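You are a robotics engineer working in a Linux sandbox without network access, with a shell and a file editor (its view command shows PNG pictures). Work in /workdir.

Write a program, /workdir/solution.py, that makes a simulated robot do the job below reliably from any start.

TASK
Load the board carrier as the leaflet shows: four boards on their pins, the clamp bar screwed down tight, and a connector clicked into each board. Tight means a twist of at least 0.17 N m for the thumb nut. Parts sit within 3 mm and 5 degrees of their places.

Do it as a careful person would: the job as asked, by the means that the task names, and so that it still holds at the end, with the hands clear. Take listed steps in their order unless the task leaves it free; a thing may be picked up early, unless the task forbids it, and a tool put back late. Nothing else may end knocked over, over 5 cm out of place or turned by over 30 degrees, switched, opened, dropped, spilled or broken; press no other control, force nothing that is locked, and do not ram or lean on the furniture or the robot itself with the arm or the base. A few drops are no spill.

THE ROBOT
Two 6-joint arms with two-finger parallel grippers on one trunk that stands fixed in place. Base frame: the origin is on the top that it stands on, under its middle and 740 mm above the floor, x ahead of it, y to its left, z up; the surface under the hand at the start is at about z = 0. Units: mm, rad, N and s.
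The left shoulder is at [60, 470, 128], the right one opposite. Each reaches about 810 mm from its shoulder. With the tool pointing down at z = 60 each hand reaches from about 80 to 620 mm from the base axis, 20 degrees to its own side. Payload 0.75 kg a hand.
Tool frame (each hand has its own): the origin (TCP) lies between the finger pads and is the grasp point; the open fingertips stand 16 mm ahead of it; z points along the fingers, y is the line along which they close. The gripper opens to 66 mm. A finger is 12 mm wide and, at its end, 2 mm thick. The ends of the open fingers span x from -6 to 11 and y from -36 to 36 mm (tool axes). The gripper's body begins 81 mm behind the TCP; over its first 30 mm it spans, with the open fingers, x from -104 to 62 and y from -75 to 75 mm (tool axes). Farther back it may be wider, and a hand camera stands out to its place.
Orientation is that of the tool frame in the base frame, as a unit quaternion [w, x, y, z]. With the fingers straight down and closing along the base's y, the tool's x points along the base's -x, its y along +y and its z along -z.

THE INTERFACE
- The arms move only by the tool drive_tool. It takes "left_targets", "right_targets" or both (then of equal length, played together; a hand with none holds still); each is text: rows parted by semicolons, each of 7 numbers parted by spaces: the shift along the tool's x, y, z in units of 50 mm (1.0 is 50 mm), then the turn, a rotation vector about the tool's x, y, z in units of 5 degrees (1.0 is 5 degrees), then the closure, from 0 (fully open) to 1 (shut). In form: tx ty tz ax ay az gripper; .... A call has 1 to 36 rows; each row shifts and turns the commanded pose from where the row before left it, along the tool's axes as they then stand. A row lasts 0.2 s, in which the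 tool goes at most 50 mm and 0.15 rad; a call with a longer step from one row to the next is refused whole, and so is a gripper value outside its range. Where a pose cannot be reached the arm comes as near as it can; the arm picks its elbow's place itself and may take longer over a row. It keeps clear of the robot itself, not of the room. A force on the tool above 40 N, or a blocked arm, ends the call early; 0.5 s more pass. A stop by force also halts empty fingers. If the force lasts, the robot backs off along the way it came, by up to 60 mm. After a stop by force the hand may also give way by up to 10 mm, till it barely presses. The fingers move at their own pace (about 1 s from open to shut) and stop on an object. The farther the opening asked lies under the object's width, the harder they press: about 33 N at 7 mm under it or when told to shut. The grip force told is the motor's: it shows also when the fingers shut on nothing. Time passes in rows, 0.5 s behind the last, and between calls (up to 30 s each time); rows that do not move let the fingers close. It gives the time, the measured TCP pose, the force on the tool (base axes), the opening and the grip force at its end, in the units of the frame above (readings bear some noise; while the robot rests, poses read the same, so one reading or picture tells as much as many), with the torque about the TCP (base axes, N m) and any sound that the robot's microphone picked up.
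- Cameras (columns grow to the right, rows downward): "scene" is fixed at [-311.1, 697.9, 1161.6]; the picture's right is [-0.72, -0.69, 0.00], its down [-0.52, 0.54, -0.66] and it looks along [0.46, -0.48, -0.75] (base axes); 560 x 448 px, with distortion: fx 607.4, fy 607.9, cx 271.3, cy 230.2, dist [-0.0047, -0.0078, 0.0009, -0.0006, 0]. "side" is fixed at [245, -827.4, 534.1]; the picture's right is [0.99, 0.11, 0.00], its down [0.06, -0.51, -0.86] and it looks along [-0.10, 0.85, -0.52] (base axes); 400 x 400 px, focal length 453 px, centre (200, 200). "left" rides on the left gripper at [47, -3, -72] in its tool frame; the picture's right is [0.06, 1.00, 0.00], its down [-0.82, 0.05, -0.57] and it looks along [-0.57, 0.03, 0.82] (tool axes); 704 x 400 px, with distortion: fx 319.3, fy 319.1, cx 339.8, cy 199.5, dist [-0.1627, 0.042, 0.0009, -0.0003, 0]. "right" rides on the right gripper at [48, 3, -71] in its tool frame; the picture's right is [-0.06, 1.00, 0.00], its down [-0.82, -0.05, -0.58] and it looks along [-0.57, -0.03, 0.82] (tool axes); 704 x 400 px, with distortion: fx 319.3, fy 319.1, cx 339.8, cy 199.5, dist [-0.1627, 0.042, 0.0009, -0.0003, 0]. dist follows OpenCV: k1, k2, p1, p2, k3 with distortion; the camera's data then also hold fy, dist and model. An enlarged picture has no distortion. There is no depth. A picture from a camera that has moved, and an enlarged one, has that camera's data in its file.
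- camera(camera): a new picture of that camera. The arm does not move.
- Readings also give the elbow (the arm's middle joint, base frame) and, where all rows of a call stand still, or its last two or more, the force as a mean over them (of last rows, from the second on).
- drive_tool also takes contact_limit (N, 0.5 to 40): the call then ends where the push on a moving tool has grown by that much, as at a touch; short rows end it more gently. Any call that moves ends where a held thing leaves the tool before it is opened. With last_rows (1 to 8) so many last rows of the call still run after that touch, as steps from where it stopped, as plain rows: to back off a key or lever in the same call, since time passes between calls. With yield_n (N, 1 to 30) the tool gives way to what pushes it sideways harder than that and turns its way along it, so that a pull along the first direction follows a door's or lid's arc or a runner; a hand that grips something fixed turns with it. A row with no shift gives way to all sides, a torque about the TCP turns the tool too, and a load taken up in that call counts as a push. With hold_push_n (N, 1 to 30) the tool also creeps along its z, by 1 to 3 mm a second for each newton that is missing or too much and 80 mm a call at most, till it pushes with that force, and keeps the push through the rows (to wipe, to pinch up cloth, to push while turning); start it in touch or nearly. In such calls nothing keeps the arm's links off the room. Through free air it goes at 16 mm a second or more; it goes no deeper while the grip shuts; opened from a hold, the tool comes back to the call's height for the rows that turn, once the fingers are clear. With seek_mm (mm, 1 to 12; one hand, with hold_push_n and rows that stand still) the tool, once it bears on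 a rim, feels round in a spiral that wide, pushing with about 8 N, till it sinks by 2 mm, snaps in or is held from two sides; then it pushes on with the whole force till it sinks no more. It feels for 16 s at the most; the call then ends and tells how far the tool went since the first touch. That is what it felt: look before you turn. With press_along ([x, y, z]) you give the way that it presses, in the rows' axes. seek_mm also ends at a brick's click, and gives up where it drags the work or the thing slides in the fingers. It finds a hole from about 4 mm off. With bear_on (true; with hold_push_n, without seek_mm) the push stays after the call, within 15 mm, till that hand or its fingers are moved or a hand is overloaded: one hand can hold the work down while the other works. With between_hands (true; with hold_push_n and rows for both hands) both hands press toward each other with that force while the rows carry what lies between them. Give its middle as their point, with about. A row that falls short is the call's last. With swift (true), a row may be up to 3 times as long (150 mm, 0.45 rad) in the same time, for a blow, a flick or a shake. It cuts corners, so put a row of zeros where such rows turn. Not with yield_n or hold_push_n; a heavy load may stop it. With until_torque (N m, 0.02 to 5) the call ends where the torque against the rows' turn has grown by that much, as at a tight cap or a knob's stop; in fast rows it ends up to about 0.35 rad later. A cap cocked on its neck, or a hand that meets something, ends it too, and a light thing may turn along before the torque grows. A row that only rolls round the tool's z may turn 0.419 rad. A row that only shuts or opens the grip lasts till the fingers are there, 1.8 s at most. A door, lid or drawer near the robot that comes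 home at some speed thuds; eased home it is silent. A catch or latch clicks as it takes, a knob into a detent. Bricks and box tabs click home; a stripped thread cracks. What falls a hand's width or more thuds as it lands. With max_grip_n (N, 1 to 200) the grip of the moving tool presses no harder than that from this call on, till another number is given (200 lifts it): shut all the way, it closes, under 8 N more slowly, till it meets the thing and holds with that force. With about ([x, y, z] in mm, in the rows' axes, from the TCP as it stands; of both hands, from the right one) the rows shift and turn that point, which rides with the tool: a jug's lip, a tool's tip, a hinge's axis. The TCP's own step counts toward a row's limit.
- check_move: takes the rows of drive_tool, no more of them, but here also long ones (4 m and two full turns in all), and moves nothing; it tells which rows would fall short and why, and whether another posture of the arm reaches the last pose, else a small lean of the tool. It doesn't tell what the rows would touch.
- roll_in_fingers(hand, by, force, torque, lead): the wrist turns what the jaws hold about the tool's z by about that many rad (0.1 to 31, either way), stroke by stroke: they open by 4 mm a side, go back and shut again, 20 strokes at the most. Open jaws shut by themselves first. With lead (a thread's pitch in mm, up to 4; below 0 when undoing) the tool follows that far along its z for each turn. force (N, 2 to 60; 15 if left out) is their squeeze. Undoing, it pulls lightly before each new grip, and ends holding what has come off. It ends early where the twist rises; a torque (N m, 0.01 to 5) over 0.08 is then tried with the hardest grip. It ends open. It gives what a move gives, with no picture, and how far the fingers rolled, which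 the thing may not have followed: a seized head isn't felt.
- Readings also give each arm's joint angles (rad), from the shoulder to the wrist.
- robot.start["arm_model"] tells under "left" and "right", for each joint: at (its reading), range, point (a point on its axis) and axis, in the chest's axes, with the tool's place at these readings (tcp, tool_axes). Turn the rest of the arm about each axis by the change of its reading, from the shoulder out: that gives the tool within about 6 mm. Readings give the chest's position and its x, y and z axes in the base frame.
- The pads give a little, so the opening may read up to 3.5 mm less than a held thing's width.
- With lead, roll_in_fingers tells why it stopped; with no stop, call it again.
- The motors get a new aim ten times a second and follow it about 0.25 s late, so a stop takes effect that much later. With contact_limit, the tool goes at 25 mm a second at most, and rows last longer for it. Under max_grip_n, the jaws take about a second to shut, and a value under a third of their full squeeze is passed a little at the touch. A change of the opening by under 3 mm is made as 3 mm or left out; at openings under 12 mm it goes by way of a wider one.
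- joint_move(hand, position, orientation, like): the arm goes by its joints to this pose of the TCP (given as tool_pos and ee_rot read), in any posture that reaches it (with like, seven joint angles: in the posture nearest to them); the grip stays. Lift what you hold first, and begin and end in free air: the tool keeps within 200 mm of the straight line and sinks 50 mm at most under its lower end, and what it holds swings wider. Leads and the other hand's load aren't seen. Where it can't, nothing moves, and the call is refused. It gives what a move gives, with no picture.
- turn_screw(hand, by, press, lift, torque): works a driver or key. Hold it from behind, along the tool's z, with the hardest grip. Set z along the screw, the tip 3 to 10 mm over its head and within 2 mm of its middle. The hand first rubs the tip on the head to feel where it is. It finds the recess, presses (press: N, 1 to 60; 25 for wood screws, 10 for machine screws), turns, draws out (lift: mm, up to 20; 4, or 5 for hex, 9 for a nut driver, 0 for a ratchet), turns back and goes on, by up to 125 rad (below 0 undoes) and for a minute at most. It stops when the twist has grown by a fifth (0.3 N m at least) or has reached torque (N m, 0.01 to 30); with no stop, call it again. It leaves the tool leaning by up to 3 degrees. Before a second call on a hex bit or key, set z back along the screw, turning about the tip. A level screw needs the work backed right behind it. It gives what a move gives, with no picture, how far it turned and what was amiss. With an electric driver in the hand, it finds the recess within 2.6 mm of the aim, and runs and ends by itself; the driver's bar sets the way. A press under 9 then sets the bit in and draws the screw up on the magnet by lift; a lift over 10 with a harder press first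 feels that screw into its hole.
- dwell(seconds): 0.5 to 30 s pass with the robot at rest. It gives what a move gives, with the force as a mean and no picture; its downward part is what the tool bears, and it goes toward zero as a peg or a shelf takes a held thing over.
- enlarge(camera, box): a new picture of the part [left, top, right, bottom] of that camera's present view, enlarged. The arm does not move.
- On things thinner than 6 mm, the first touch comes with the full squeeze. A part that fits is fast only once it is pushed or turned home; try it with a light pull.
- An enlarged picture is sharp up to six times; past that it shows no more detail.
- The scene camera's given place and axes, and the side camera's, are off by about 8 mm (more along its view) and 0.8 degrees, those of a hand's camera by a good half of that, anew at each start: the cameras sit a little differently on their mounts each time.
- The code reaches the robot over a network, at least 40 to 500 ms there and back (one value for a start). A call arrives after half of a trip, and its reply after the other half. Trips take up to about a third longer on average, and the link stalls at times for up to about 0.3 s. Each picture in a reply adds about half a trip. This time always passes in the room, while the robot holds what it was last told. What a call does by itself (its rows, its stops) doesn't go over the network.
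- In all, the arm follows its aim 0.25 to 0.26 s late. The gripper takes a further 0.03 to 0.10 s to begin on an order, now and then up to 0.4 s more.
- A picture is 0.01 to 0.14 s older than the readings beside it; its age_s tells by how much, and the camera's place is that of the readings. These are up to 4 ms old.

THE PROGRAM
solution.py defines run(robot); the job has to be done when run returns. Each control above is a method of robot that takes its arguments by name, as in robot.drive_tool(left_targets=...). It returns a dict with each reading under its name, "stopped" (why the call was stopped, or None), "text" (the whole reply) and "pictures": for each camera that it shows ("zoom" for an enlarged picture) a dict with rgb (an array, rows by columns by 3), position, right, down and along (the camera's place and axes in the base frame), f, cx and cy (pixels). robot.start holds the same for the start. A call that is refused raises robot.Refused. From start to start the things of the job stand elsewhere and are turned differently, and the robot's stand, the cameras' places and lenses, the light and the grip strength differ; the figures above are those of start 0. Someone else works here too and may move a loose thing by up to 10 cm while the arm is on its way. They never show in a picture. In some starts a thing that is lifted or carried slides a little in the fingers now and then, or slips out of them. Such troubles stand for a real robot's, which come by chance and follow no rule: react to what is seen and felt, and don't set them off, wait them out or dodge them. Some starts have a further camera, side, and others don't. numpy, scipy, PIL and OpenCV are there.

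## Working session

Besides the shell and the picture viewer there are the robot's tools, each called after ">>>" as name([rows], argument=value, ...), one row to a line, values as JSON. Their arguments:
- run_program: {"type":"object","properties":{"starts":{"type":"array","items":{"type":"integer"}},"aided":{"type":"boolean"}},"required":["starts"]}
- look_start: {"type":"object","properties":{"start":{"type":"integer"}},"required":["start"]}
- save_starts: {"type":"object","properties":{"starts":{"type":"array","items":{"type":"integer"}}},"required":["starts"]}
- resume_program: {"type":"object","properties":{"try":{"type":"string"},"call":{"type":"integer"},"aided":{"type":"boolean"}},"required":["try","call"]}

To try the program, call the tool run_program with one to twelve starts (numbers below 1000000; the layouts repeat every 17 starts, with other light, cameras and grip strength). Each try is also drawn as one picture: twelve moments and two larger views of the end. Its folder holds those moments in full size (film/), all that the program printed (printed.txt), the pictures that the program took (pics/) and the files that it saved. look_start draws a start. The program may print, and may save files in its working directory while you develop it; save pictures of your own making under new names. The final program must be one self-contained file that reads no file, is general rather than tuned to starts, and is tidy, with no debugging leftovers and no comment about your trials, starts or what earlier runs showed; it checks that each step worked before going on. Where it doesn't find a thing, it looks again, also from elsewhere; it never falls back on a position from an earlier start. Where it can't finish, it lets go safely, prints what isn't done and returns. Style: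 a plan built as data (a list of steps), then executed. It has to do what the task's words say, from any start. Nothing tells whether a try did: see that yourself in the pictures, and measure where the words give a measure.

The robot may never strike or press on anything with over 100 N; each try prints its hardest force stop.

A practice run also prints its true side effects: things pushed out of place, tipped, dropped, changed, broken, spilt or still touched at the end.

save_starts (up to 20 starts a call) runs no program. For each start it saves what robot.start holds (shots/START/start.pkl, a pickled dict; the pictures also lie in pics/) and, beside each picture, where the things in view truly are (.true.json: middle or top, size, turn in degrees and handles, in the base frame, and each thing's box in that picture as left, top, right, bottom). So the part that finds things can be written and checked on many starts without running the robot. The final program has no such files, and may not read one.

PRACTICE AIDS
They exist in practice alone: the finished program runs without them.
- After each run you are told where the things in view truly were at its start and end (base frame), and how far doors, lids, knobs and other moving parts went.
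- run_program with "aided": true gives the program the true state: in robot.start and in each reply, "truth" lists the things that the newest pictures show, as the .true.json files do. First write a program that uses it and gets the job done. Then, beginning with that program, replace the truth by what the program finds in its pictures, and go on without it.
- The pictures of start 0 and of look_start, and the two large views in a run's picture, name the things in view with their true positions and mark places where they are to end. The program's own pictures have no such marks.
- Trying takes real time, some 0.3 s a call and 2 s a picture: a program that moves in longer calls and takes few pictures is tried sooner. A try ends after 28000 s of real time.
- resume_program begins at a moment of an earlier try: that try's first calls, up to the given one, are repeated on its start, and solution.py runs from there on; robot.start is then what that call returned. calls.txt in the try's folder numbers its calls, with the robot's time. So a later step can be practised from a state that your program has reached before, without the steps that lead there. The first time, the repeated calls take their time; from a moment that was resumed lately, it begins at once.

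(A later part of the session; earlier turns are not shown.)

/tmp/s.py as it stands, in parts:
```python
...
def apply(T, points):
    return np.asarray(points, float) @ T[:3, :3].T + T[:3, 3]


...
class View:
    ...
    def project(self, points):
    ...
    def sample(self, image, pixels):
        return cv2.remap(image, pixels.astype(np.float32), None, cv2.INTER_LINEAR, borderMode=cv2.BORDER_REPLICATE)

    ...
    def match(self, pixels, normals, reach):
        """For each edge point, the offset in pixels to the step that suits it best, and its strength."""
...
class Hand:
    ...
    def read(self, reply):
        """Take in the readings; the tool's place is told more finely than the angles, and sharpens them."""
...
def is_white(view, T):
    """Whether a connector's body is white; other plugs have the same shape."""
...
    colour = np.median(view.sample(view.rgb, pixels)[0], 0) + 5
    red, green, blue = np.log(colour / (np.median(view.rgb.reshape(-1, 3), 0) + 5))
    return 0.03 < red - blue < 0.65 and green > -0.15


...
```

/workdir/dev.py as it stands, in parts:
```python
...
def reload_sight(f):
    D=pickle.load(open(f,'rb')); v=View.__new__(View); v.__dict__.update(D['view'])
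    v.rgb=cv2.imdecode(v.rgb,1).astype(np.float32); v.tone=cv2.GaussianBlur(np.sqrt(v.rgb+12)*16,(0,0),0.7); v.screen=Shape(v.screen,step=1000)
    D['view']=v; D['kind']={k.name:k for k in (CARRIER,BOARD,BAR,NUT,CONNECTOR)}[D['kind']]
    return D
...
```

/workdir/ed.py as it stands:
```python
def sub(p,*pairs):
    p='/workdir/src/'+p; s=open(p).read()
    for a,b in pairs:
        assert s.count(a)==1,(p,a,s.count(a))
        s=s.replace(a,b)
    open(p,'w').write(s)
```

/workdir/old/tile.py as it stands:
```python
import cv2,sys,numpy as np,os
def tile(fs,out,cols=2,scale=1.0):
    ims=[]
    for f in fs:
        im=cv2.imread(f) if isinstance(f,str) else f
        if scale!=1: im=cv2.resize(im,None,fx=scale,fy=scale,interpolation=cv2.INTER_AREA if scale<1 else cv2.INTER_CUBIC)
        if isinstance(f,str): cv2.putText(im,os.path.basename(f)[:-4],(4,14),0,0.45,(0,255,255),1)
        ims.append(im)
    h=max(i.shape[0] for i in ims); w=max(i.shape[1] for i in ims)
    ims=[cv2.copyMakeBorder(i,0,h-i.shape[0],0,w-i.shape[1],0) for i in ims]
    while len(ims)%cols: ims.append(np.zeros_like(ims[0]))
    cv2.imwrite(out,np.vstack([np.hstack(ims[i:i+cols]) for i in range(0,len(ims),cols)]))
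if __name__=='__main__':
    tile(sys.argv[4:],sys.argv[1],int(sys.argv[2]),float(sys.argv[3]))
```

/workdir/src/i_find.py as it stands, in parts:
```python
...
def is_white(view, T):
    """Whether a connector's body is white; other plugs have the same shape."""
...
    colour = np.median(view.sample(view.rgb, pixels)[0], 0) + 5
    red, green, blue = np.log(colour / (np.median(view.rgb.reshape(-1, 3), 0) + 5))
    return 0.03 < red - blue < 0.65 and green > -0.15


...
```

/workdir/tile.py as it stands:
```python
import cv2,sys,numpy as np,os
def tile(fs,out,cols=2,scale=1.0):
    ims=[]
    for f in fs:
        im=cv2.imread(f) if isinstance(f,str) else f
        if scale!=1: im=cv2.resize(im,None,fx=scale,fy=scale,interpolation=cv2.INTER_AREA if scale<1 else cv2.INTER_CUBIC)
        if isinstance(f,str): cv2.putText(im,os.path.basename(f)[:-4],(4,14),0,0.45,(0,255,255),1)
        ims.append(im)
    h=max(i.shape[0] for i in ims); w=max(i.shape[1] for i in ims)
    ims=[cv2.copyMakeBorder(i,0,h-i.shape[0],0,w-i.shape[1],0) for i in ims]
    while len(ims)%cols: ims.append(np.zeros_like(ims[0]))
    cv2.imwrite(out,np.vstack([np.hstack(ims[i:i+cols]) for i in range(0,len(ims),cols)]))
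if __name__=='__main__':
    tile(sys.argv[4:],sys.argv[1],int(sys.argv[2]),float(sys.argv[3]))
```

```bash
cd /workdir && grep -nE " inspect |^missing" runs/035_start40/log.txt | head -32 | cut -c1-110; echo; grep -nE " inspect |^missing" runs/035_start41/log.txt | head -34 | cut -c1-110;  echo; grep -nE " inspect . board|^missing" runs/035_start43/log.txt | head -34 | cut -c1-110
```

```text
20: 16 inspect l board f=0.51 L=908 at [366.9 280.2  11.7] yaw -97.9 tilt 0.4 d [ -1.1   0.2  -0.3   0.4  -0.2
21: 17 inspect l board f=0.49 L=896 at [276.7 216.   12. ] yaw -99.7 tilt 0.4 d [ -9.3   2.    0.    0.3   0.3
22: 18 inspect l board f=0.46 L=895 at [359.7 207.4  11.8] yaw -93.9 tilt 0.4 d [ -2.3  -0.6  -0.2   0.4   0.1
23: 19 inspect l board f=0.50 L=899 at [283.3 289.3  12.5] yaw -94.7 tilt 0.5 d [ -4.7   1.3   0.5   0.3   0.4
24: 20 inspect r bar f=0.94 L=941 at [341.5 -91.5  13.4] yaw 103.7 tilt 0.5 d [ 2.  -6.2  1.4  0.3 -0.4  2.7] 
25: 21 inspect r nut f=0.74 L=135 at [ 437.2 -277.5    3.9] yaw -0.9 tilt 0.3 d [-0.8  2.5  3.9  0.2 -0.1 -0.9
26: 22 inspect r conne f=0.17 L=308 at [ 439.5 -276.    -0.6] yaw 91.4 tilt 0.3 d [ 1.5  4.  -0.6 -0.2 -0.3 91
27: 23 inspect r nut f=0.83 L=135 at [ 427.2 -204.1    3.2] yaw -0.4 tilt 0.1 d [-0.8  1.9  3.2  0.1 -0.  -0.4
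28: 24 inspect r conne f=0.16 L=323 at [ 428.8 -202.5    1. ] yaw -39.1 tilt 0.1 d [  0.8   3.5   1.    0.   -
29: 25 inspect r nut f=0.16 L=135 at [ 275.4 -301.7    0.1] yaw 45.3 tilt 0.1 d [ 3.5  3.1  0.1 -0.   0.1  0.3
30: 26 inspect r conne f=0.67 L=266 at [ 276.2 -306.3    2.6] yaw 35.1 tilt 0.6 d [ 4.2 -1.5  2.6 -0.  -0.6 -9
31: 27 inspect l nut f=0.20 L=136 at [408.  629.1   0.3] yaw 44.7 tilt 0.1 d [-9.6 -6.5  0.3  0.1 -0.1 -0.3] 0
32: 28 inspect l conne f=0.54 L=320 at [407.2 629.5  -1.3] yaw -84.7 tilt 0.4 d [ -10.4   -6.1   -1.3    0.2  
33: 29 inspect r nut f=0.24 L=135 at [ 335.  -286.2   -0.1] yaw -0.8 tilt 0.1 d [ 1.  -2.2 -0.1  0.   0.1 -0.8
34: 30 inspect r conne f=0.63 L=309 at [ 335.7 -286.5    2.9] yaw 102.2 tilt 0.4 d [  1.7  -2.5   2.9   0.   -
35: 31 inspect r nut f=0.18 L=136 at [ 232.4 -265.6   -0.3] yaw 45.8 tilt 0.1 d [ 5.7 -6.  -0.3  0.1 -0.1  0.8
36: 32 inspect r conne f=0.62 L=291 at [ 227.4 -265.4    2.1] yaw 60.0 tilt 0.6 d [ 0.7 -5.8  2.1 -0.2 -0.6 15
37: 33 inspect r nut f=0.20 L=136 at [ 210.8 -387.2   -0.4] yaw -1.0 tilt 0.1 d [-1.2 -3.2 -0.4  0.1 -0.  -1. 
38: 34 inspect r conne f=0.65 L=253 at [ 211.3 -387.6    1.6] yaw 75.9 tilt 1.2 d [-0.7 -3.6  1.6 -0.6 -1.1 75
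39: 35 inspect l nut f=0.18 L=137 at [291.7 576.4  -0.4] yaw -0.6 tilt 0.0 d [-12.3   2.4  -0.4  -0.    0.   -
40: 36 inspect l conne f=0.19 L=305 at [287.3 579.    0.1] yaw 90.8 tilt 0.3 d [-16.7   5.    0.1   0.4  -0.1 
41: 37 inspect l nut f=0.12 L=137 at [354.6 509.4  -0.6] yaw 44.8 tilt 0.1 d [-13.5 -17.3  -0.6   0.1   0.   -
42: 38 inspect l conne f=0.11 L=293 at [348.  515.7   0.3] yaw -1.3 tilt 0.3 d [-20.  -11.    0.3  -0.3  -0.1 
43: 39 inspect l nut f=0.13 L=135 at [356.5 410.9  -0.3] yaw 45.9 tilt 0.1 d [-0.3  5.8 -0.3 -0.   0.   0.9] 0
44: 40 inspect l conne f=0.16 L=297 at [335.6 404.4  -0.1] yaw 179.0 tilt 0.3 d [-21.2  -0.8  -0.1  -0.2   0.4
45: 41 inspect l nut f=0.15 L=136 at [277.1 411.1  -0. ] yaw 45.2 tilt 0.1 d [ 9.4  4.5 -0.  -0.  -0.1  0.2] 0
46: 42 inspect l conne f=0.17 L=286 at [280.1 404.4  -0.3] yaw 178.8 tilt 1.1 d [ 12.4  -2.1  -0.3   0.5  -1.3
47: 43 inspect l nut f=0.11 L=136 at [327.4 600.6  -0.3] yaw 45.4 tilt 0.0 d [-12.4   5.9  -0.3  -0.    0.    
48: 44 inspect l conne f=0.17 L=309 at [334.  600.3  -0. ] yaw 87.7 tilt 0.2 d [-5.8  5.7 -0.  -0.2  0.1 42.7]
49: 45 inspect l nut f=0.13 L=136 at [274.2 509.6  -0.4] yaw 45.6 tilt 0.0 d [ -2.  -18.6  -0.4   0.   -0.    
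50: 46 inspect l conne f=0.16 L=275 at [272.7 518.2  -0. ] yaw 176.8 tilt 0.2 d [ -3.5 -10.   -0.   -0.   -0.2
51: 47 inspect r nut f=0.15 L=137 at [ 232.7 -265.9    0.2] yaw 45.0 tilt 0.1 d [ 8.9 -3.5  0.2  0.  -0.1 -0. 

20: 16 inspect l board f=0.68 L=906 at [283.4 342.8  13.1] yaw -95.0 tilt 0.4 d [ -0.6  -1.2   1.1  -0.3  -0.3
21: 17 inspect l board f=0.58 L=894 at [277.3 270.1  12.8] yaw -91.0 tilt 0.2 d [ -0.7   4.1   0.8  -0.2  -0.1
22: 18 inspect l board f=0.65 L=912 at [193.6 276.8  12.5] yaw -96.9 tilt 0.4 d [  1.6   0.8   0.5  -0.5  -0.1
23: 19 inspect l board f=0.66 L=923 at [200.4 349.8  13.1] yaw -92.0 tilt 0.3 d [  0.4  -0.2   1.1  -0.3  -0.2
24: 20 inspect l bar f=0.94 L=848 at [414.3  92.4  12.7] yaw 93.4 tilt 0.1 d [ 1.7  2.2  0.7 -0.  -0.1  4.4] 0
25: 21 inspect r nut f=0.74 L=135 at [ 327.4 -361.9   -0.4] yaw -0.1 tilt 0.5 d [ 3.4  0.1 -0.4 -0.4  0.4 -0.1
26: 22 inspect r conne f=0.19 L=324 at [ 328.9 -360.6    0.5] yaw -60.7 tilt 0.2 d [  4.9   1.4   0.5  -0.   -
27: 23 inspect r nut f=0.72 L=135 at [ 405.  -279.    -0.4] yaw 2.0 tilt 0.6 d [-1.   5.  -0.4 -0.4  0.4  2. ]
28: 24 inspect r conne f=0.18 L=324 at [ 406.2 -278.2    0.6] yaw -41.1 tilt 0.4 d [  0.2   5.8   0.6  -0.4  -
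29: 25 inspect r nut f=0.18 L=136 at [ 314.7 -210.6   -0.6] yaw 0.0 tilt 0.1 d [-1.3 -2.6 -0.6 -0.  -0.1  0. ]
30: 26 inspect r conne f=0.59 L=307 at [ 315.8 -210.6    0.4] yaw 100.4 tilt 0.2 d [ -0.2  -2.6   0.4  -0.2   
31: 27 inspect l nut f=0.28 L=135 at [417.5 678.7  -0.2] yaw 45.9 tilt 0.2 d [ 8.4  6.3 -0.2 -0.2  0.1  0.9] 0
32: 28 inspect l conne f=0.66 L=324 at [417.4 677.7   2. ] yaw -82.8 tilt 0.3 d [   8.3    5.3    2.    -0.   
33: 29 inspect r nut f=0.12 L=136 at [ 380.  -104.1   -0.4] yaw 44.9 tilt 0.1 d [ 0.7  5.6 -0.4  0.1  0.1 -0.1
34: 30 inspect r conne f=0.52 L=292 at [ 380.2 -108.8    0.7] yaw 40.9 tilt 0.5 d [ 0.8  0.9  0.7  0.1 -0.5 -4
35: 31 inspect r nut f=0.17 L=137 at [ 370.7 -216.4   -0. ] yaw 1.1 tilt 0.0 d [-1.3  1.6 -0.   0.   0.   1.1]
36: 32 inspect r conne f=0.58 L=289 at [ 371.4 -216.8    0. ] yaw 9.9 tilt 0.6 d [-0.6  1.2  0.  -0.4 -0.5  9.
37: 33 inspect r nut f=0.15 L=130 at [ 562.8 -192.9   -0.6] yaw 0.2 tilt 0.3 d [ 8.8 -0.9 -0.6 -0.1  0.2  0.2]
38: 34 inspect r conne f=0.60 L=295 at [ 561.3 -190.4    0.7] yaw -157.6 tilt 0.3 d [   7.3    1.6    0.7   -0
39: 35 inspect l nut f=0.26 L=136 at [303.2 624.5   0.4] yaw -0.4 tilt 0.1 d [ 5.2  6.5  0.4  0.   0.1 -0.4] 0
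40: 36 inspect l conne f=0.23 L=308 at [298.  625.2   0.2] yaw 88.8 tilt 0.3 d [ 0.   7.2  0.2  0.3  0.1 88.8]
41: 37 inspect l nut f=0.13 L=135 at [366.3 559.4   0.1] yaw 44.6 tilt 0.1 d [  3.9 -21.1   0.1   0.1   0.   -
42: 38 inspect l conne f=0.18 L=296 at [347.1 565.3  -0.6] yaw 0.8 tilt 0.2 d [-15.3 -15.2  -0.6   0.2   0.  -
43: 39 inspect l nut f=0.09 L=136 at [278.8 560.9   0.1] yaw 44.8 tilt 0.0 d [  5.5 -18.1   0.1  -0.   -0.   -
44: 40 inspect l conne f=0.14 L=290 at [288.6 565.    0. ] yaw -3.5 tilt 0.3 d [ 15.3 -14.1   0.   -0.2  -0.3 
45: 41 inspect r nut f=0.16 L=135 at [ 380.3 -104.     0.4] yaw 0.2 tilt 0.1 d [-1.7  4.   0.4  0.1 -0.1  0.2]
46: 42 inspect r conne f=0.56 L=294 at [ 380.3 -108.2    0.8] yaw 40.9 tilt 0.5 d [-1.7 -0.2  0.8  0.1 -0.5 40
47: 43 inspect l nut f=0.10 L=138 at [340.  436.5  -0.1] yaw 44.1 tilt 0.1 d [-4.1 10.2 -0.1  0.1  0.  -0.9] 0
48: 44 inspect l conne f=0.15 L=267 at [344.  446.3  -0.3] yaw 1.0 tilt 0.6 d [ -0.   19.9  -0.3  -0.6  -0.3 -
49: 45 inspect r nut f=0.01 L=134 at [ 649.  -407.5    0. ] yaw 0.0 tilt 0.0 d [  9.  -17.5   0.   -0.    0.  
50: 46 inspect r conne f=0.01 L=279 at [ 656.3 -402.6    0.1] yaw 90.1 tilt 0.0 d [ 16.3 -12.6   0.1  -0.   -0
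51:missing ['connector']
184:108 inspect r nut f=0.75 L=136 at [ 326.9 -361.8   -0.4] yaw -0.1 tilt 0.6 d [ 0.9  2.2 -0.4 -0.5  0.3 -0.
185:109 inspect r conne f=0.16 L=309 at [ 328.5 -361.6    0.4] yaw 94.2 tilt 0.2 d [ 2.5  2.4  0.4  0.1  0.2 9

22: 18 inspect r board f=0.51 L=874 at [291.3 -15.8  11.1] yaw -92.5 tilt 0.7 d [ -2.7   2.2  -0.9  -0.2   0.8
23: 19 inspect l board f=0.41 L=887 at [300.2  59.4  13.6] yaw -96.5 tilt 0.5 d [  0.2   3.4   1.6  -0.4  -0.4
24: 20 inspect l board f=0.49 L=883 at [216.3  67.   13.1] yaw -93.3 tilt 0.8 d [ -1.7   1.    1.1  -0.7  -0.5
25: 21 inspect r board f=0.56 L=813 at [207.4  -7.4  10.5] yaw -98.6 tilt 0.5 d [ -4.6   0.6  -1.5   0.2   0.5
26: 22 inspect l board f=0.32 L=897 at [326.5 453.1   8.5] yaw 90.4 tilt 0.3 d [  6.  -22.9  -3.5  -0.2   0.2 
42: 38 inspect l board f=0.42 L=887 at [300.3  59.7  14.5] yaw -96.2 tilt 0.5 d [  0.3   3.7   2.5  -0.6   0.1
43:missing ['board']
118: 76 inspect l board f=0.45 L=887 at [300.5  59.6  14.7] yaw -96.3 tilt 0.5 d [  0.5   3.6   2.7  -0.6   0.
134:missing []
```

```bash
cd /workdir && grep -B24 -A12 "^setback" runs/035_start43/log.txt | grep -v "lower " | sed -E 's/ M \[[^]]*\]//; s/ +/ /g' | cut -c1-330; echo; grep -B24 -A12 "^setback" runs/035_start44/log.txt | grep -v "lower " | sed -E 's/ M \[[^]]*\]//; s/ +/ /g' | cut -c1-420
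```

```text
CK 171 board 4 on its pins
== board right 54 0 1.2 True 171
 59 see_resti r board f=0.67 L=829 at [214.3 66.4 10.1] yaw -93.6 tilt 0.2 d [-2. -0.5 -1.9 0.2 0.1 -0.3] 0.1s
 60 see_resti r board f=0.70 L=818 at [214.4 65.8 9.6] yaw -93.7 tilt 0.1 d [ 0.1 -0.6 -0.6 0.1 0. -0. ] 0.1s
 61 see_held r board f=0.60 L=759 at [ 98. -157.2 61.9] yaw 155.9 tilt 0.9 d [ 0.2 0.9 1.3 -0.2 0.2 -0.1] 0.1s
 62 see_resti r carri f=0.52 L=602 at [ 179. -197.7 -0.9] yaw 155.6 tilt 0.3 d [ 0. -1.1 -0.9 -0.3 -0. -0.2] 0.2s
 63 see_held r board f=0.57 L=760 at [ 96.5 -160.7 48.5] yaw 155.7 tilt 0.3 d [-0. 0. 0. -0.1 -0. -0. ] 0.1s
 64 see_resti r carri f=0.57 L=690 at [ 179.4 -198. -0.5] yaw 155.6 tilt 0.3 d [ 0.4 -0.3 -0.5 -0.3 -0.1 0.1] 0.2s
 lined t 413.6 [ 0.06 0.3 6.87 0.11 0.04 -0.15] F [0.8, 0.8, 1.3] open 52.7
 stands t 419.3 [ 0.18 0.33 0.13 0.24 0.2 -0.02] F [0.8, -4.0, 19.1] open 52.7
 65 see_held r board f=0.56 L=761 at [ 97.6 -160.4 31.4] yaw 155.6 tilt 0.4 d [-0. -0. 0.1 -0.1 -0.4 0. ] 0.1s
 66 see_resti r carri f=0.44 L=668 at [ 179.4 -197.9 -1. ] yaw 155.6 tilt 0.2 d [-0.1 0.1 -1. -0.2 -0.1 0. ] 0.2s
 looked t 419.3 [ 0.22 0.27 0.59 0.02 -0.24 0.01] F [0.8, -4.0, 19.1] open 52.7
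 67 see_resti r carri f=0.33 L=1450 at [ 179.5 -197.5 -1.4] yaw 155.7 tilt 0.2 d [ 0.1 0.4 -1.4 -0.2 -0.1 0.1] 0.2s
 68 see_resti r carri f=0.48 L=2667 at [ 179.1 -196.5 -0.8] yaw 155.5 tilt 0.2 d [-0.3 1.4 -0.8 -0. -0.2 -0.1] 0.3s
 69 see_resti r board f=0.46 L=919 at [ 96.5 -160.6 35. ] yaw 149.7 tilt 0.7 d [-0.6 -1.4 4. 0.7 0.2 -5.8] 0.1s
 seated t 433.5 [-0.6 -1.45 3.99 0.67 0.35 -5.77] F [-0.3, 4.0, 1.9] open 59.8
 70 see_resti r carri f=0.41 L=2161 at [ 178.5 -196. -1. ] yaw 155.5 tilt 0.3 d [-0.5 0.5 -1. 0.3 -0.1 0.1] 0.2s
 71 see_resti r board f=0.38 L=886 at [ 95.3 -161.5 33.5] yaw 150.8 tilt 0.4 d [-1.3 -2.6 2.4 0.4 -0.1 -4.7] 0.1s
 seated t 437.7 [-1.26 -2.58 2.43 0.16 0.01 -4.74] F [-1.9, -3.4, -2.2] open 59.8
setback at 'board 4 on its pins': the board does not sit in its place
 TRACE check_seated:276 < carry:290 < install:302 < carry_out:69
 TRUTH [('d carrier', [180.0, -194.0, 31.0], 156.0, [0.0, 63.0]), ('sor board', [96.0, -160.0, 40.0], 150.0, [31.0, 48.0]), ('sor board', [207.0, -206.0, 37.0], 156.0, [32.0, 43.0]), ('sor board', [297.0, 61.0, 17.0], -96.0, [12.0, 23.0]), ('sor board', [262.0, -230.0, 37.0], 156.0, [32.0, 43.0]), ('clamp bar', [427.0, -117.0, 1
 72 see_resti r carri f=0.58 L=2424 at [ 179.4 -195.8 -1.4] yaw 155.6 tilt 0.2 d [ 0.8 0.2 -1.4 0.2 -0.2 0.1] 0.2s
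 73 find_agai r board f=0.64 L=920 at [ 96. -161.9 35.1] yaw 149.0 tilt 7.0 d [-0.6 -3. -1. 5.8 -4. 13.5] 0.2s
 74 sight_car r carri f=0.59 L=4964 at [ 180.1 -195.6 -0.4] yaw 155.6 tilt 0.3 d [ 0.7 0.2 -0.4 -0.2 -0.1 7.9] 0.4s
 75 sight_car r carri f=0.39 L=4576 at [ 179.6 -192.8 -5.1] yaw -24.3 tilt 1.9 d [ 0.3 3. -5.1 1.8 -0.6 8.1] 0.4s
 76 inspect l board f=0.45 L=887 at [300.5 59.6 14.7] yaw -96.3 tilt 0.5 d [ 0.5 3.6 2.7 -0.6 0.1 -96.4] 0.2s
 77 inspect r bar f=0.84 L=902 at [ 423.1 -122.7 16.5] yaw 73.2 tilt 0.1 d [-2.7 -2.3 4.5 -0. 0.1 5.2] 0.1s
 78 inspect r nut f=0.75 L=135 at [ 334.2 -584.7 -2.2] yaw 0.5 tilt 0.5 d [ 4.2 -4.7 -2.2 0.2 0.4 0.5] 0.0s
 79 inspect r conne f=0.17 L=310 at [ 333.9 -584.9 1.5] yaw 58.5 tilt 0.0 d [ 3.9 -4.9 1.5 0. -0. 58.6] 0.2s
 80 inspect r nut f=0.63 L=136 at [ 514.8 -488.6 -2.8] yaw 1.0 tilt 0.5 d [ 4.8 -2.6 -2.8 0. 0.5 1. ] 0.0s
 81 inspect r conne f=0.14 L=323 at [ 516.4 -488.5 -1.7] yaw -81.8 tilt 0.3 d [ 6.4 -2.5 -1.7 0.2 -0.2 -81.8] 0.2s

 sway 1 t 457.4 [ 4.15 2.18 9.56 2.46 -1.5 -1.27] F [5.8, 3.3, 7.5] open 15.2
 sway 1 t 458.9 [ 2.76 2.47 9.67 2.59 -1.62 -1.19] F [6.9, 3.3, 6.8] open 15.2
 sway -1 t 460.3 [ 2.45 2.42 9.65 2.59 -1.61 -1.17] F [4.8, 0.0, 2.8] open 15.2
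 sway -1 t 461.7 [ 2.31 2.35 9.76 2.55 -1.59 -1.05] F [1.3, -3.4, 1.8] open 15.2
 sway -1 t 463.1 [ 1.91 2.19 9.76 2.46 -1.48 -0.89] F [-1.8, -6.4, -0.3] open 15.2
 sway -1 t 464.5 [ 1.89 2.17 9.73 2.36 -1.43 -0.89] F [-1.6, -7.3, 0.8] open 15.2
 sway -1 t 465.9 [ 1.84 2.3 9.66 2.15 -1.22 -0.84] F [-3.6, -8.2, 2.3] open 15.2
 sway -1 t 467.4 [ 1.8 2.32 9.7 2.14 -1.1 -0.9 ] F [-4.1, -9.1, 2.6] open 15.2
 sway -1 t 468.8 [ 1.95 2.36 9.65 2.03 -0.88 -0.8 ] F [-5.0, -13.1, 3.5] open 15.2
 sway -1 t 470.2 [ 3.22 2.36 9.61 1.94 -0.69 -1.02] F [-6.9, -12.3, 3.0] open 15.2
 sway -1 t 471.6 [ 4.15 2.48 9.3 1.81 -0.62 -1.12] F [-7.0, -13.1, 3.8] open 15.2
 sought t 471.6 [ 4.15 2.48 9.3 1.81 -0.62 -1.12] F [-7.0, -13.1, 3.8] open 15.2
 stands t 471.6 [ 4.15 2.48 9.3 1.81 -0.62 -1.12] F [-7.0, -13.1, 3.8] open 15.2
 [300] drive_tool {'hold_push_n': 6, 'seek_mm': 3} stopped=None {'t': 490.6, 'the right tool went since the first touch': [0.1, -2.0, -0.5]}
 sought t 490.6 [ 8.24 1.72 0.49 4.48 -0.55 -1.4 ] F [-7.6, -5.9, 7.5] open 15.5
 stands t 494.1 [ 7.08 1.8 -0.12 0.41 -0.86 -1.16] F [0.0, 0.5, 8.9] open 15.2
 83 see_resti r carri f=0.51 L=1641 at [280.5 -22. 0.6] yaw -89.1 tilt 0.4 d [ 0.1 -0.5 0.6 -0.4 0.1 0.4] 0.4s
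 84 see_resti r bar f=0.19 L=318 at [293.5 -23.4 42.7] yaw 90.8 tilt 0.1 d [ 1. -1.9 -0.5 -0.1 -0. -0.1] 0.1s
 85 see_resti r carri f=0.57 L=5258 at [281.8 -21.3 0.3] yaw -89.4 tilt 0.2 d [ 1.3 0.6 0.3 -0.2 -0. -0.3] 0.5s
 86 see_resti r bar f=0.16 L=911 at [294.1 -21.2 43.2] yaw 90.4 tilt 0.1 d [ 0.4 -0.1 0.4 -0.1 -0. -0.1] 0.1s
 87 see_resti r carri f=0.62 L=3827 at [281.6 -21.4 0.8] yaw -89.4 tilt 0.7 d [-0.1 -0. 0.8 0.5 0.4 0.1] 0.4s
 88 see_resti r bar f=0.22 L=672 at [299. -22.2 42.2] yaw 89.9 tilt 0.0 d [ 5.1 -0.6 -1. -0. -0. -0.7] 0.1s
setback at 'clamp bar on the studs': the bar does not sit in its place
 TRACE check_seated:276 < carry:290 < install:302 < carry_out:69
 TRUTH [('d carrier', [281.0, -25.0, 31.0], -90.0, [0.0, 63.0]), ('sor board', [281.0, 6.0, 37.0], -90.0, [32.0, 43.0]), ('sor board', [281.0, -115.0, 37.0], -90.0, [32.0, 43.0]), ('sor board', [280.0, 65.0, 37.0], -90.0, [32.0, 43.0]), ('sor board', [281.0, -55.0, 37.0], -90.0, [32.0, 43.0]), ('clamp bar', [300.0, -25.0, 47.0], 87.0, [43.0, 52.0]), ('connector', [99.0, -246.0, 19.0], -57.0, [0.0, 38.0]), ('connector
 89 see_resti r carri f=0.56 L=5411 at [281.6 -21.5 0.2] yaw -89.4 tilt 0.2 d [ 0. -0.2 0.2 -0.2 0. -0.1] 0.5s
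 90 find_agai r bar f=0.93 L=749 at [300.4 -20.6 43.7] yaw 86.7 tilt 1.9 d [ 6.5 1. -4.5 -1.7 -0.9 2.1] 0.2s
CK 318 clamp bar on the studs
== bar right 16 0 0.2 True 318
 91 see_resti r carri f=0.57 L=2126 at [279.8 -21.7 -0.1] yaw -89.2 tilt 0.6 d [-1.8 -0.2 -0.1 -0. 0.6 0.2] 0.3s
 92 see_resti r bar f=0.89 L=336 at [299.7 -24.2 43.4] yaw 87.7 tilt 0.5 d [ 0.6 -3.4 0.1 1.5 -0.2 0.8] 0.1s
 93 see_resti r bar f=0.90 L=317 at [299.7 -24.9 43. ] yaw 87.7 tilt 0.4 d [ 0. -0.7 -0.4 0.2 0.2 -0. ] 0.1s
 94 see_held r bar f=0.86 L=305 at [291.7 -22.4 91.4] yaw 90.7 tilt 1.9 d [-0.2 1.5 -0.3 3.1 -0. 0.1] 0.1s
 95 see_resti r carri f=0.58 L=1090 at [279.8 -21.5 -0.3] yaw -89.2 tilt 0.7 d [-0. 0.1 -0.3 -0. 0.7 -0. ] 0.3s
 96 see_held r bar f=0.84 L=297 at [293.4 -21.4 73.1] yaw 90.6 tilt 0.8 d [ 0. 0. 0. -0.1 -0. -0. ] 0.1s
```

```bash
cd /workdir && cat > t8.py <<'E'
from dev import *
import re
rows=[]
for f in sorted(glob.glob('runs/0[23]*/log.txt')):
    for l in open(f):
        m=re.match(r' *(\d+) inspect . conne f=(\S+) L=(\d+)',l)
        if m and float(m[2])>0.38:
            p=f.replace('log.txt',f'o/{int(m[1]):03d}.pkl')
            if not os.path.exists(p): continue
            D=reload_sight(p); v,T=D['view'],D['T']
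            px=v.project(apply(T,[[[x,y,14] for x in (3,6,9) for y in (-3,0,3)]]))
            c=np.median(v.sample(v.rgb,px)[0],0)+5; bg=np.median(v.rgb.reshape(-1,3),0)+5
            r,g,b=np.log(c/bg)
            rows.append((f[5:16],int(m[1]),T[:2,3].round(),c.round(),bg.round(),round(r-b,2),round(g,2),is_white(v,T),int(m[3])))
print(CONNECTOR.outline)
for r in rows:
    if not r[-2] or r[-3]<0.05 or not 0.1<r[-4]<0.55: print(*r)
print(len(rows))
E
python3 t8.py
```

```text
221.5048773364848
026_start18 28 [421. 628.] [107.  81.  58.] [100. 119. 138.] 0.94 -0.39 False 322
026_start18 139 [421. 628.] [104.  79.  57.] [102. 121. 140.] 0.92 -0.43 False 321
026_start18 210 [421. 628.] [99. 75. 56.] [ 96. 114. 132.] 0.89 -0.41 False 321
026_start22 30 [401. 688.] [99. 73. 50.] [ 97. 116. 126.] 0.94 -0.46 False 323
029_start18 28 [421. 628.] [105.  79.  57.] [100. 119. 137.] 0.92 -0.41 False 322
029_start18 111 [421. 628.] [105.  80.  59.] [102. 122. 141.] 0.91 -0.42 False 322
029_start36 28 [415. 629.] [132.  98.  68.] [128. 153. 167.] 0.92 -0.44 False 323
029_start36 108 [415. 629.] [119.  90.  63.] [120. 143. 156.] 0.9 -0.46 False 321
029_start36 127 [416. 629.] [138. 104.  73.] [137. 162. 177.] 0.89 -0.44 False 321
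029_start37 26 [422. 626.] [125.  90.  61.] [109. 124. 136.] 0.93 -0.32 False 344
029_start37 154 [422. 626.] [129.  94.  64.] [115. 131. 142.] 0.91 -0.34 False 324
029_start38 26 [366. 683.] [96. 71. 48.] [ 87. 102. 107.] 0.89 -0.36 False 322
029_start38 62 [366. 683.] [101.  76.  50.] [ 92. 108. 114.] 0.92 -0.35 False 322
029_start38 93 [366. 683.] [99. 74. 49.] [ 91. 107. 113.] 0.92 -0.37 False 323
029_start38 134 [366. 683.] [94. 69. 46.] [ 84.  98. 103.] 0.91 -0.34 False 322
029_start38 165 [367. 683.] [93. 70. 46.] [ 83.  97. 102.] 0.9 -0.33 False 322
029_start38 185 [367. 683.] [92. 69. 45.] [ 83.  98. 103.] 0.93 -0.35 False 323
035_start39 28 [402. 688.] [136. 106.  82.] [132. 164. 194.] 0.89 -0.43 False 323
035_start39 95 [401. 688.] [119.  94.  71.] [115. 143. 169.] 0.9 -0.42 False 322
035_start40 28 [407. 630.] [112.  83.  62.] [109. 129. 149.] 0.91 -0.44 False 320
035_start40 32 [ 227. -265.] [116. 114. 115.] [146. 164. 183.] 0.23 -0.36 False 291
035_start40 48 [ 227. -265.] [120. 117. 116.] [136. 153. 171.] 0.26 -0.27 False 292
035_start40 190 [407. 630.] [107.  80.  59.] [109. 129. 149.] 0.91 -0.47 False 319
035_start40 192 [ 227. -266.] [101. 100. 101.] [135. 152. 170.] 0.23 -0.42 False 292
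035_start40 222 [ 227. -265.] [106. 106. 107.] [133. 150. 168.] 0.22 -0.35 False 292
035_start40 258 [407. 630.] [105.  78.  57.] [108. 127. 147.] 0.91 -0.48 False 319
035_start40 260 [ 227. -265.] [112. 117. 123.] [155. 174. 194.] 0.13 -0.4 False 289
035_start40 288 [ 227. -265.] [106. 108. 109.] [135. 151. 169.] 0.19 -0.34 False 291
035_start40 324 [407. 630.] [114.  85.  62.] [112. 132. 152.] 0.91 -0.44 False 319
035_start40 326 [ 228. -266.] [84. 87. 90.] [141. 158. 177.] 0.16 -0.6 False 291
035_start40 354 [ 227. -266.] [175. 172. 169.] [150. 169. 189.] 0.27 0.02 True 291
035_start41 28 [417. 678.] [118.  92.  68.] [106. 128. 150.] 0.9 -0.33 False 324
035_start41 30 [ 380. -109.] [87. 87. 88.] [119. 139. 160.] 0.29 -0.47 False 292
035_start41 42 [ 380. -108.] [73. 70. 67.] [121. 142. 162.] 0.38 -0.71 False 294
035_start41 113 [417. 677.] [117.  90.  67.] [106. 128. 150.] 0.9 -0.35 False 324
035_start41 119 [ 380. -108.] [89. 88. 89.] [119. 139. 160.] 0.29 -0.45 False 292
035_start41 139 [ 381. -108.] [50. 48. 50.] [114. 133. 152.] 0.29 -1.02 False 292
035_start41 240 [417. 677.] [111.  85.  63.] [ 98. 119. 139.] 0.91 -0.34 False 325
035_start41 242 [ 380. -108.] [83. 79. 75.] [118. 138. 158.] 0.39 -0.55 False 294
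035_start41 266 [ 380. -109.] [55. 55. 56.] [113. 132. 151.] 0.27 -0.87 False 293
035_start41 288 [417. 677.] [113.  87.  65.] [100. 122. 142.] 0.9 -0.34 False 324
035_start41 290 [ 380. -109.] [72. 70. 70.] [126. 147. 169.] 0.33 -0.75 False 294
035_start41 314 [ 380. -108.] [72. 72. 71.] [116. 136. 155.] 0.3 -0.64 False 293
035_start41 336 [417. 677.] [115.  89.  66.] [104. 126. 147.] 0.91 -0.35 False 324
035_start41 338 [ 380. -109.] [49. 49. 49.] [115. 134. 153.] 0.29 -1.01 False 294
035_start41 362 [ 380. -108.] [54. 52. 54.] [122. 142. 163.] 0.29 -1.0 False 294
035_start41 382 [417. 678.] [109.  83.  62.] [ 95. 116. 135.] 0.91 -0.33 False 325
035_start41 384 [ 380. -108.] [54. 52. 54.] [120. 140. 160.] 0.29 -0.98 False 293
035_start41 410 [ 381. -108.] [63. 64. 64.] [113. 132. 151.] 0.28 -0.73 False 294
035_start41 430 [417. 678.] [121.  94.  70.] [107. 129. 151.] 0.89 -0.32 False 325
035_start41 434 [ 380. -108.] [63. 61. 60.] [113. 132. 151.] 0.34 -0.77 False 292
035_start41 456 [ 380. -108.] [68. 69. 71.] [125. 146. 167.] 0.25 -0.74 False 294
035_start42 26 [413. 530.] [125.  97.  69.] [102. 128. 144.] 0.95 -0.27 False 313
035_start42 111 [413. 530.] [130. 102.  74.] [114. 142. 160.] 0.9 -0.33 False 291
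035_start42 125 [414. 531.] [118.  93.  66.] [106. 132. 149.] 0.92 -0.35 False 283
035_start42 139 [413. 531.] [125.  98.  71.] [109. 136. 154.] 0.92 -0.32 False 291
035_start42 153 [414. 530.] [108.  86.  62.] [ 98. 123. 139.] 0.91 -0.36 False 292
035_start42 167 [414. 530.] [111.  88.  62.] [102. 127. 144.] 0.93 -0.37 False 292
035_start43 29 [422. 430.] [150. 114.  83.] [126. 152. 171.] 0.9 -0.28 False 323
035_start43 85 [422. 430.] [148. 113.  81.] [124. 150. 168.] 0.9 -0.28 False 323
035_start44 24 [413. 631.] [87. 69. 52.] [ 81. 102. 124.] 0.93 -0.38 False 324
180
```

```bash
cd /workdir && python3 tile.py v/a.png 3 0.7 runs/035_start40/o/031.jpg runs/035_start40/o/353.jpg runs/035_start41/o/029.jpg runs/035_start41/o/138.jpg runs/035_start41/o/031.jpg runs/035_start41/o/027.jpg
```

```text
(no output)
```

View /workdir/v/a.png

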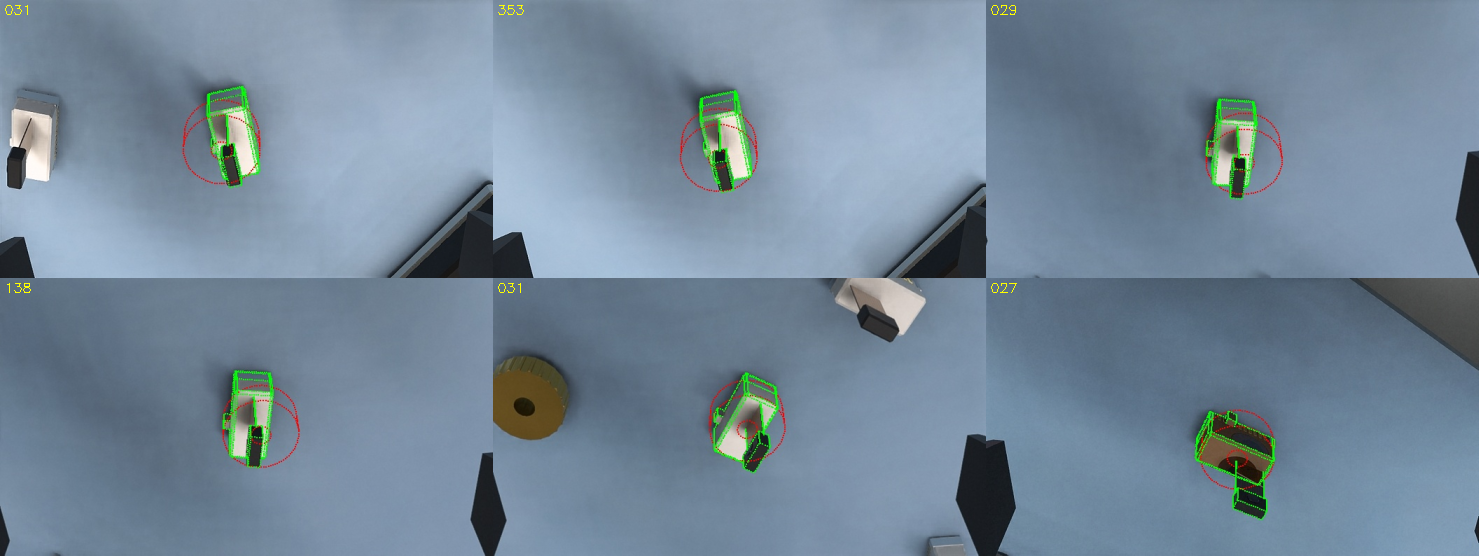

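```bash
cd /workdir && python3 - <<'E'
from ed import sub
sub('i_find.py',('''    """Whether a connector's body is white; other plugs have the same shape."""
    pixels = view.project(apply(T, [[[x, y, 14] for x in (3, 6, 9) for y in (-3, 0, 3)]]))
    colour = np.median(view.sample(view.rgb, pixels)[0], 0) + 5
''','''    """Whether a connector's top is white where its lead neither hides nor shades it; other plugs have the same shape."""
    pixels = view.project(apply(T, [[[x, y, 14] for x in range(-9, 10, 2) for y in (-4, -2, 2, 4)]]))
    colour = np.median(sorted(view.sample(view.rgb, pixels)[0], key=sum)[-12:], 0) + 5
'''))
s=open('t8.py').read()
s=s.replace("for x in (3,6,9) for y in (-3,0,3)","for x in range(-9,10,2) for y in (-4,-2,2,4)").replace("np.median(v.sample(v.rgb,px)[0],0)","np.median(sorted(v.sample(v.rgb,px)[0],key=sum)[-12:],0)")
s=s[:s.index('for r in rows')]+'''
for flag in (True,False):
    a=np.array([(r[-4],r[-3]) for r in rows if r[-2]==flag]); print(flag,len(a),a.min(0),a.max(0))
print({(r[0],tuple(r[2]//50)) for r in rows if not r[-2]})
'''
open('t8.py','w').write(s)
E
python3 t8.py; grep -n "" runs/035_start43/calls.txt | sed -n 198,216p | cut -c1-260; ls runs/035_start43/pics | sed -n 1,3p
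```

```text
221.5048773364848
True 141 [0.2  0.13] [0.42 0.6 ]
False 39 [ 0.87 -0.47] [ 0.95 -0.26]
{('035_start43', (np.float64(8.0), np.float64(8.0))), ('029_start18', (np.float64(8.0), np.float64(12.0))), ('035_start44', (np.float64(8.0), np.float64(12.0))), ('035_start40', (np.float64(8.0), np.float64(12.0))), ('035_start42', (np.float64(8.0), np.float64(10.0))), ('029_start37', (np.float64(8.0), np.float64(12.0))), ('026_start22', (np.float64(8.0), np.float64(13.0))), ('029_start38', (np.float64(7.0), np.float64(13.0))), ('026_start18', (np.float64(8.0), np.float64(12.0))), ('029_start36', (np.float64(8.0), np.float64(12.0))), ('035_start41', (np.float64(8.0), np.float64(13.0))), ('035_start39', (np.float64(8.0), np.float64(13.0)))}
198:198 422.5 s drive_tool
199:199 425.4 s drive_tool
200:200 426.6 s drive_tool
201:201 426.8 s enlarge
202:202 433.5 s drive_tool
203:203 433.8 s enlarge
204:204 437.7 s drive_tool
205:205 437.9 s enlarge
206:206 438.6 s camera
207:207 442.0 s drive_tool
208:208 442.3 s enlarge
209:209 444.6 s drive_tool
210:210 449.6 s drive_tool
211:211 449.8 s camera
212:212 452.1 s drive_tool
213:213 452.3 s camera
214:214 454.7 s drive_tool
215:215 454.9 s camera
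216:216 457.2 s drive_tool
000_left.json
000_left.png
000_right.json
```

```bash
cd /workdir && python3 tile.py v/a.png 2 1.0 runs/035_start43/o/063.jpg runs/035_start43/o/065.jpg runs/035_start43/o/067.jpg runs/035_start43/o/068.jpg; sed -n '/^CK 171/,/^setback/p' runs/035_start43/log.txt | grep -E "lower|lined|stands" | cut -c1-170; sed -n 186,200p runs/035_start43/calls.txt
```

```text
      lined t 413.6 [ 0.06  0.3   6.87  0.11  0.04 -0.15] F [0.8, 0.8, 1.3] M [-0.14, -0.02, 0.03] open 52.7
      lower 2.5 t 415.7 [0.04 0.02 2.56 0.16 0.07 0.09] F [0.2, 1.1, 2.8] M [-0.14, -0.04, 0.06] open 52.7
      lower 2.8 t 417.0 [0.17 0.34 0.25 0.1  0.11 0.03] F [-0.9, -1.0, 8.1] M [-0.08, -0.2, -0.01] open 52.7
      lower 2.0 t 418.1 [0.17 0.36 0.15 0.12 0.1  0.03] F [-0.7, -3.3, 17.0] M [-0.43, 0.0, 0.04] open 52.7
      lower 2.0 t 419.3 [ 0.18  0.33  0.13  0.24  0.2  -0.02] F [0.8, -4.0, 19.1] M [-0.58, 0.11, 0.02] open 52.7
      stands t 419.3 [ 0.18  0.33  0.13  0.24  0.2  -0.02] F [0.8, -4.0, 19.1] M [-0.58, 0.11, 0.02] open 52.7
186 410.1 s drive_tool
187 411.0 s drive_tool
188 411.2 s enlarge
189 412.7 s drive_tool
190 413.6 s drive_tool
191 414.6 s drive_tool
192 415.7 s drive_tool
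193 417.0 s drive_tool
194 418.1 s drive_tool
195 419.3 s drive_tool
196 419.5 s enlarge
197 421.4 s drive_tool
198 422.5 s drive_tool
199 425.4 s drive_tool
200 426.6 s drive_tool
```

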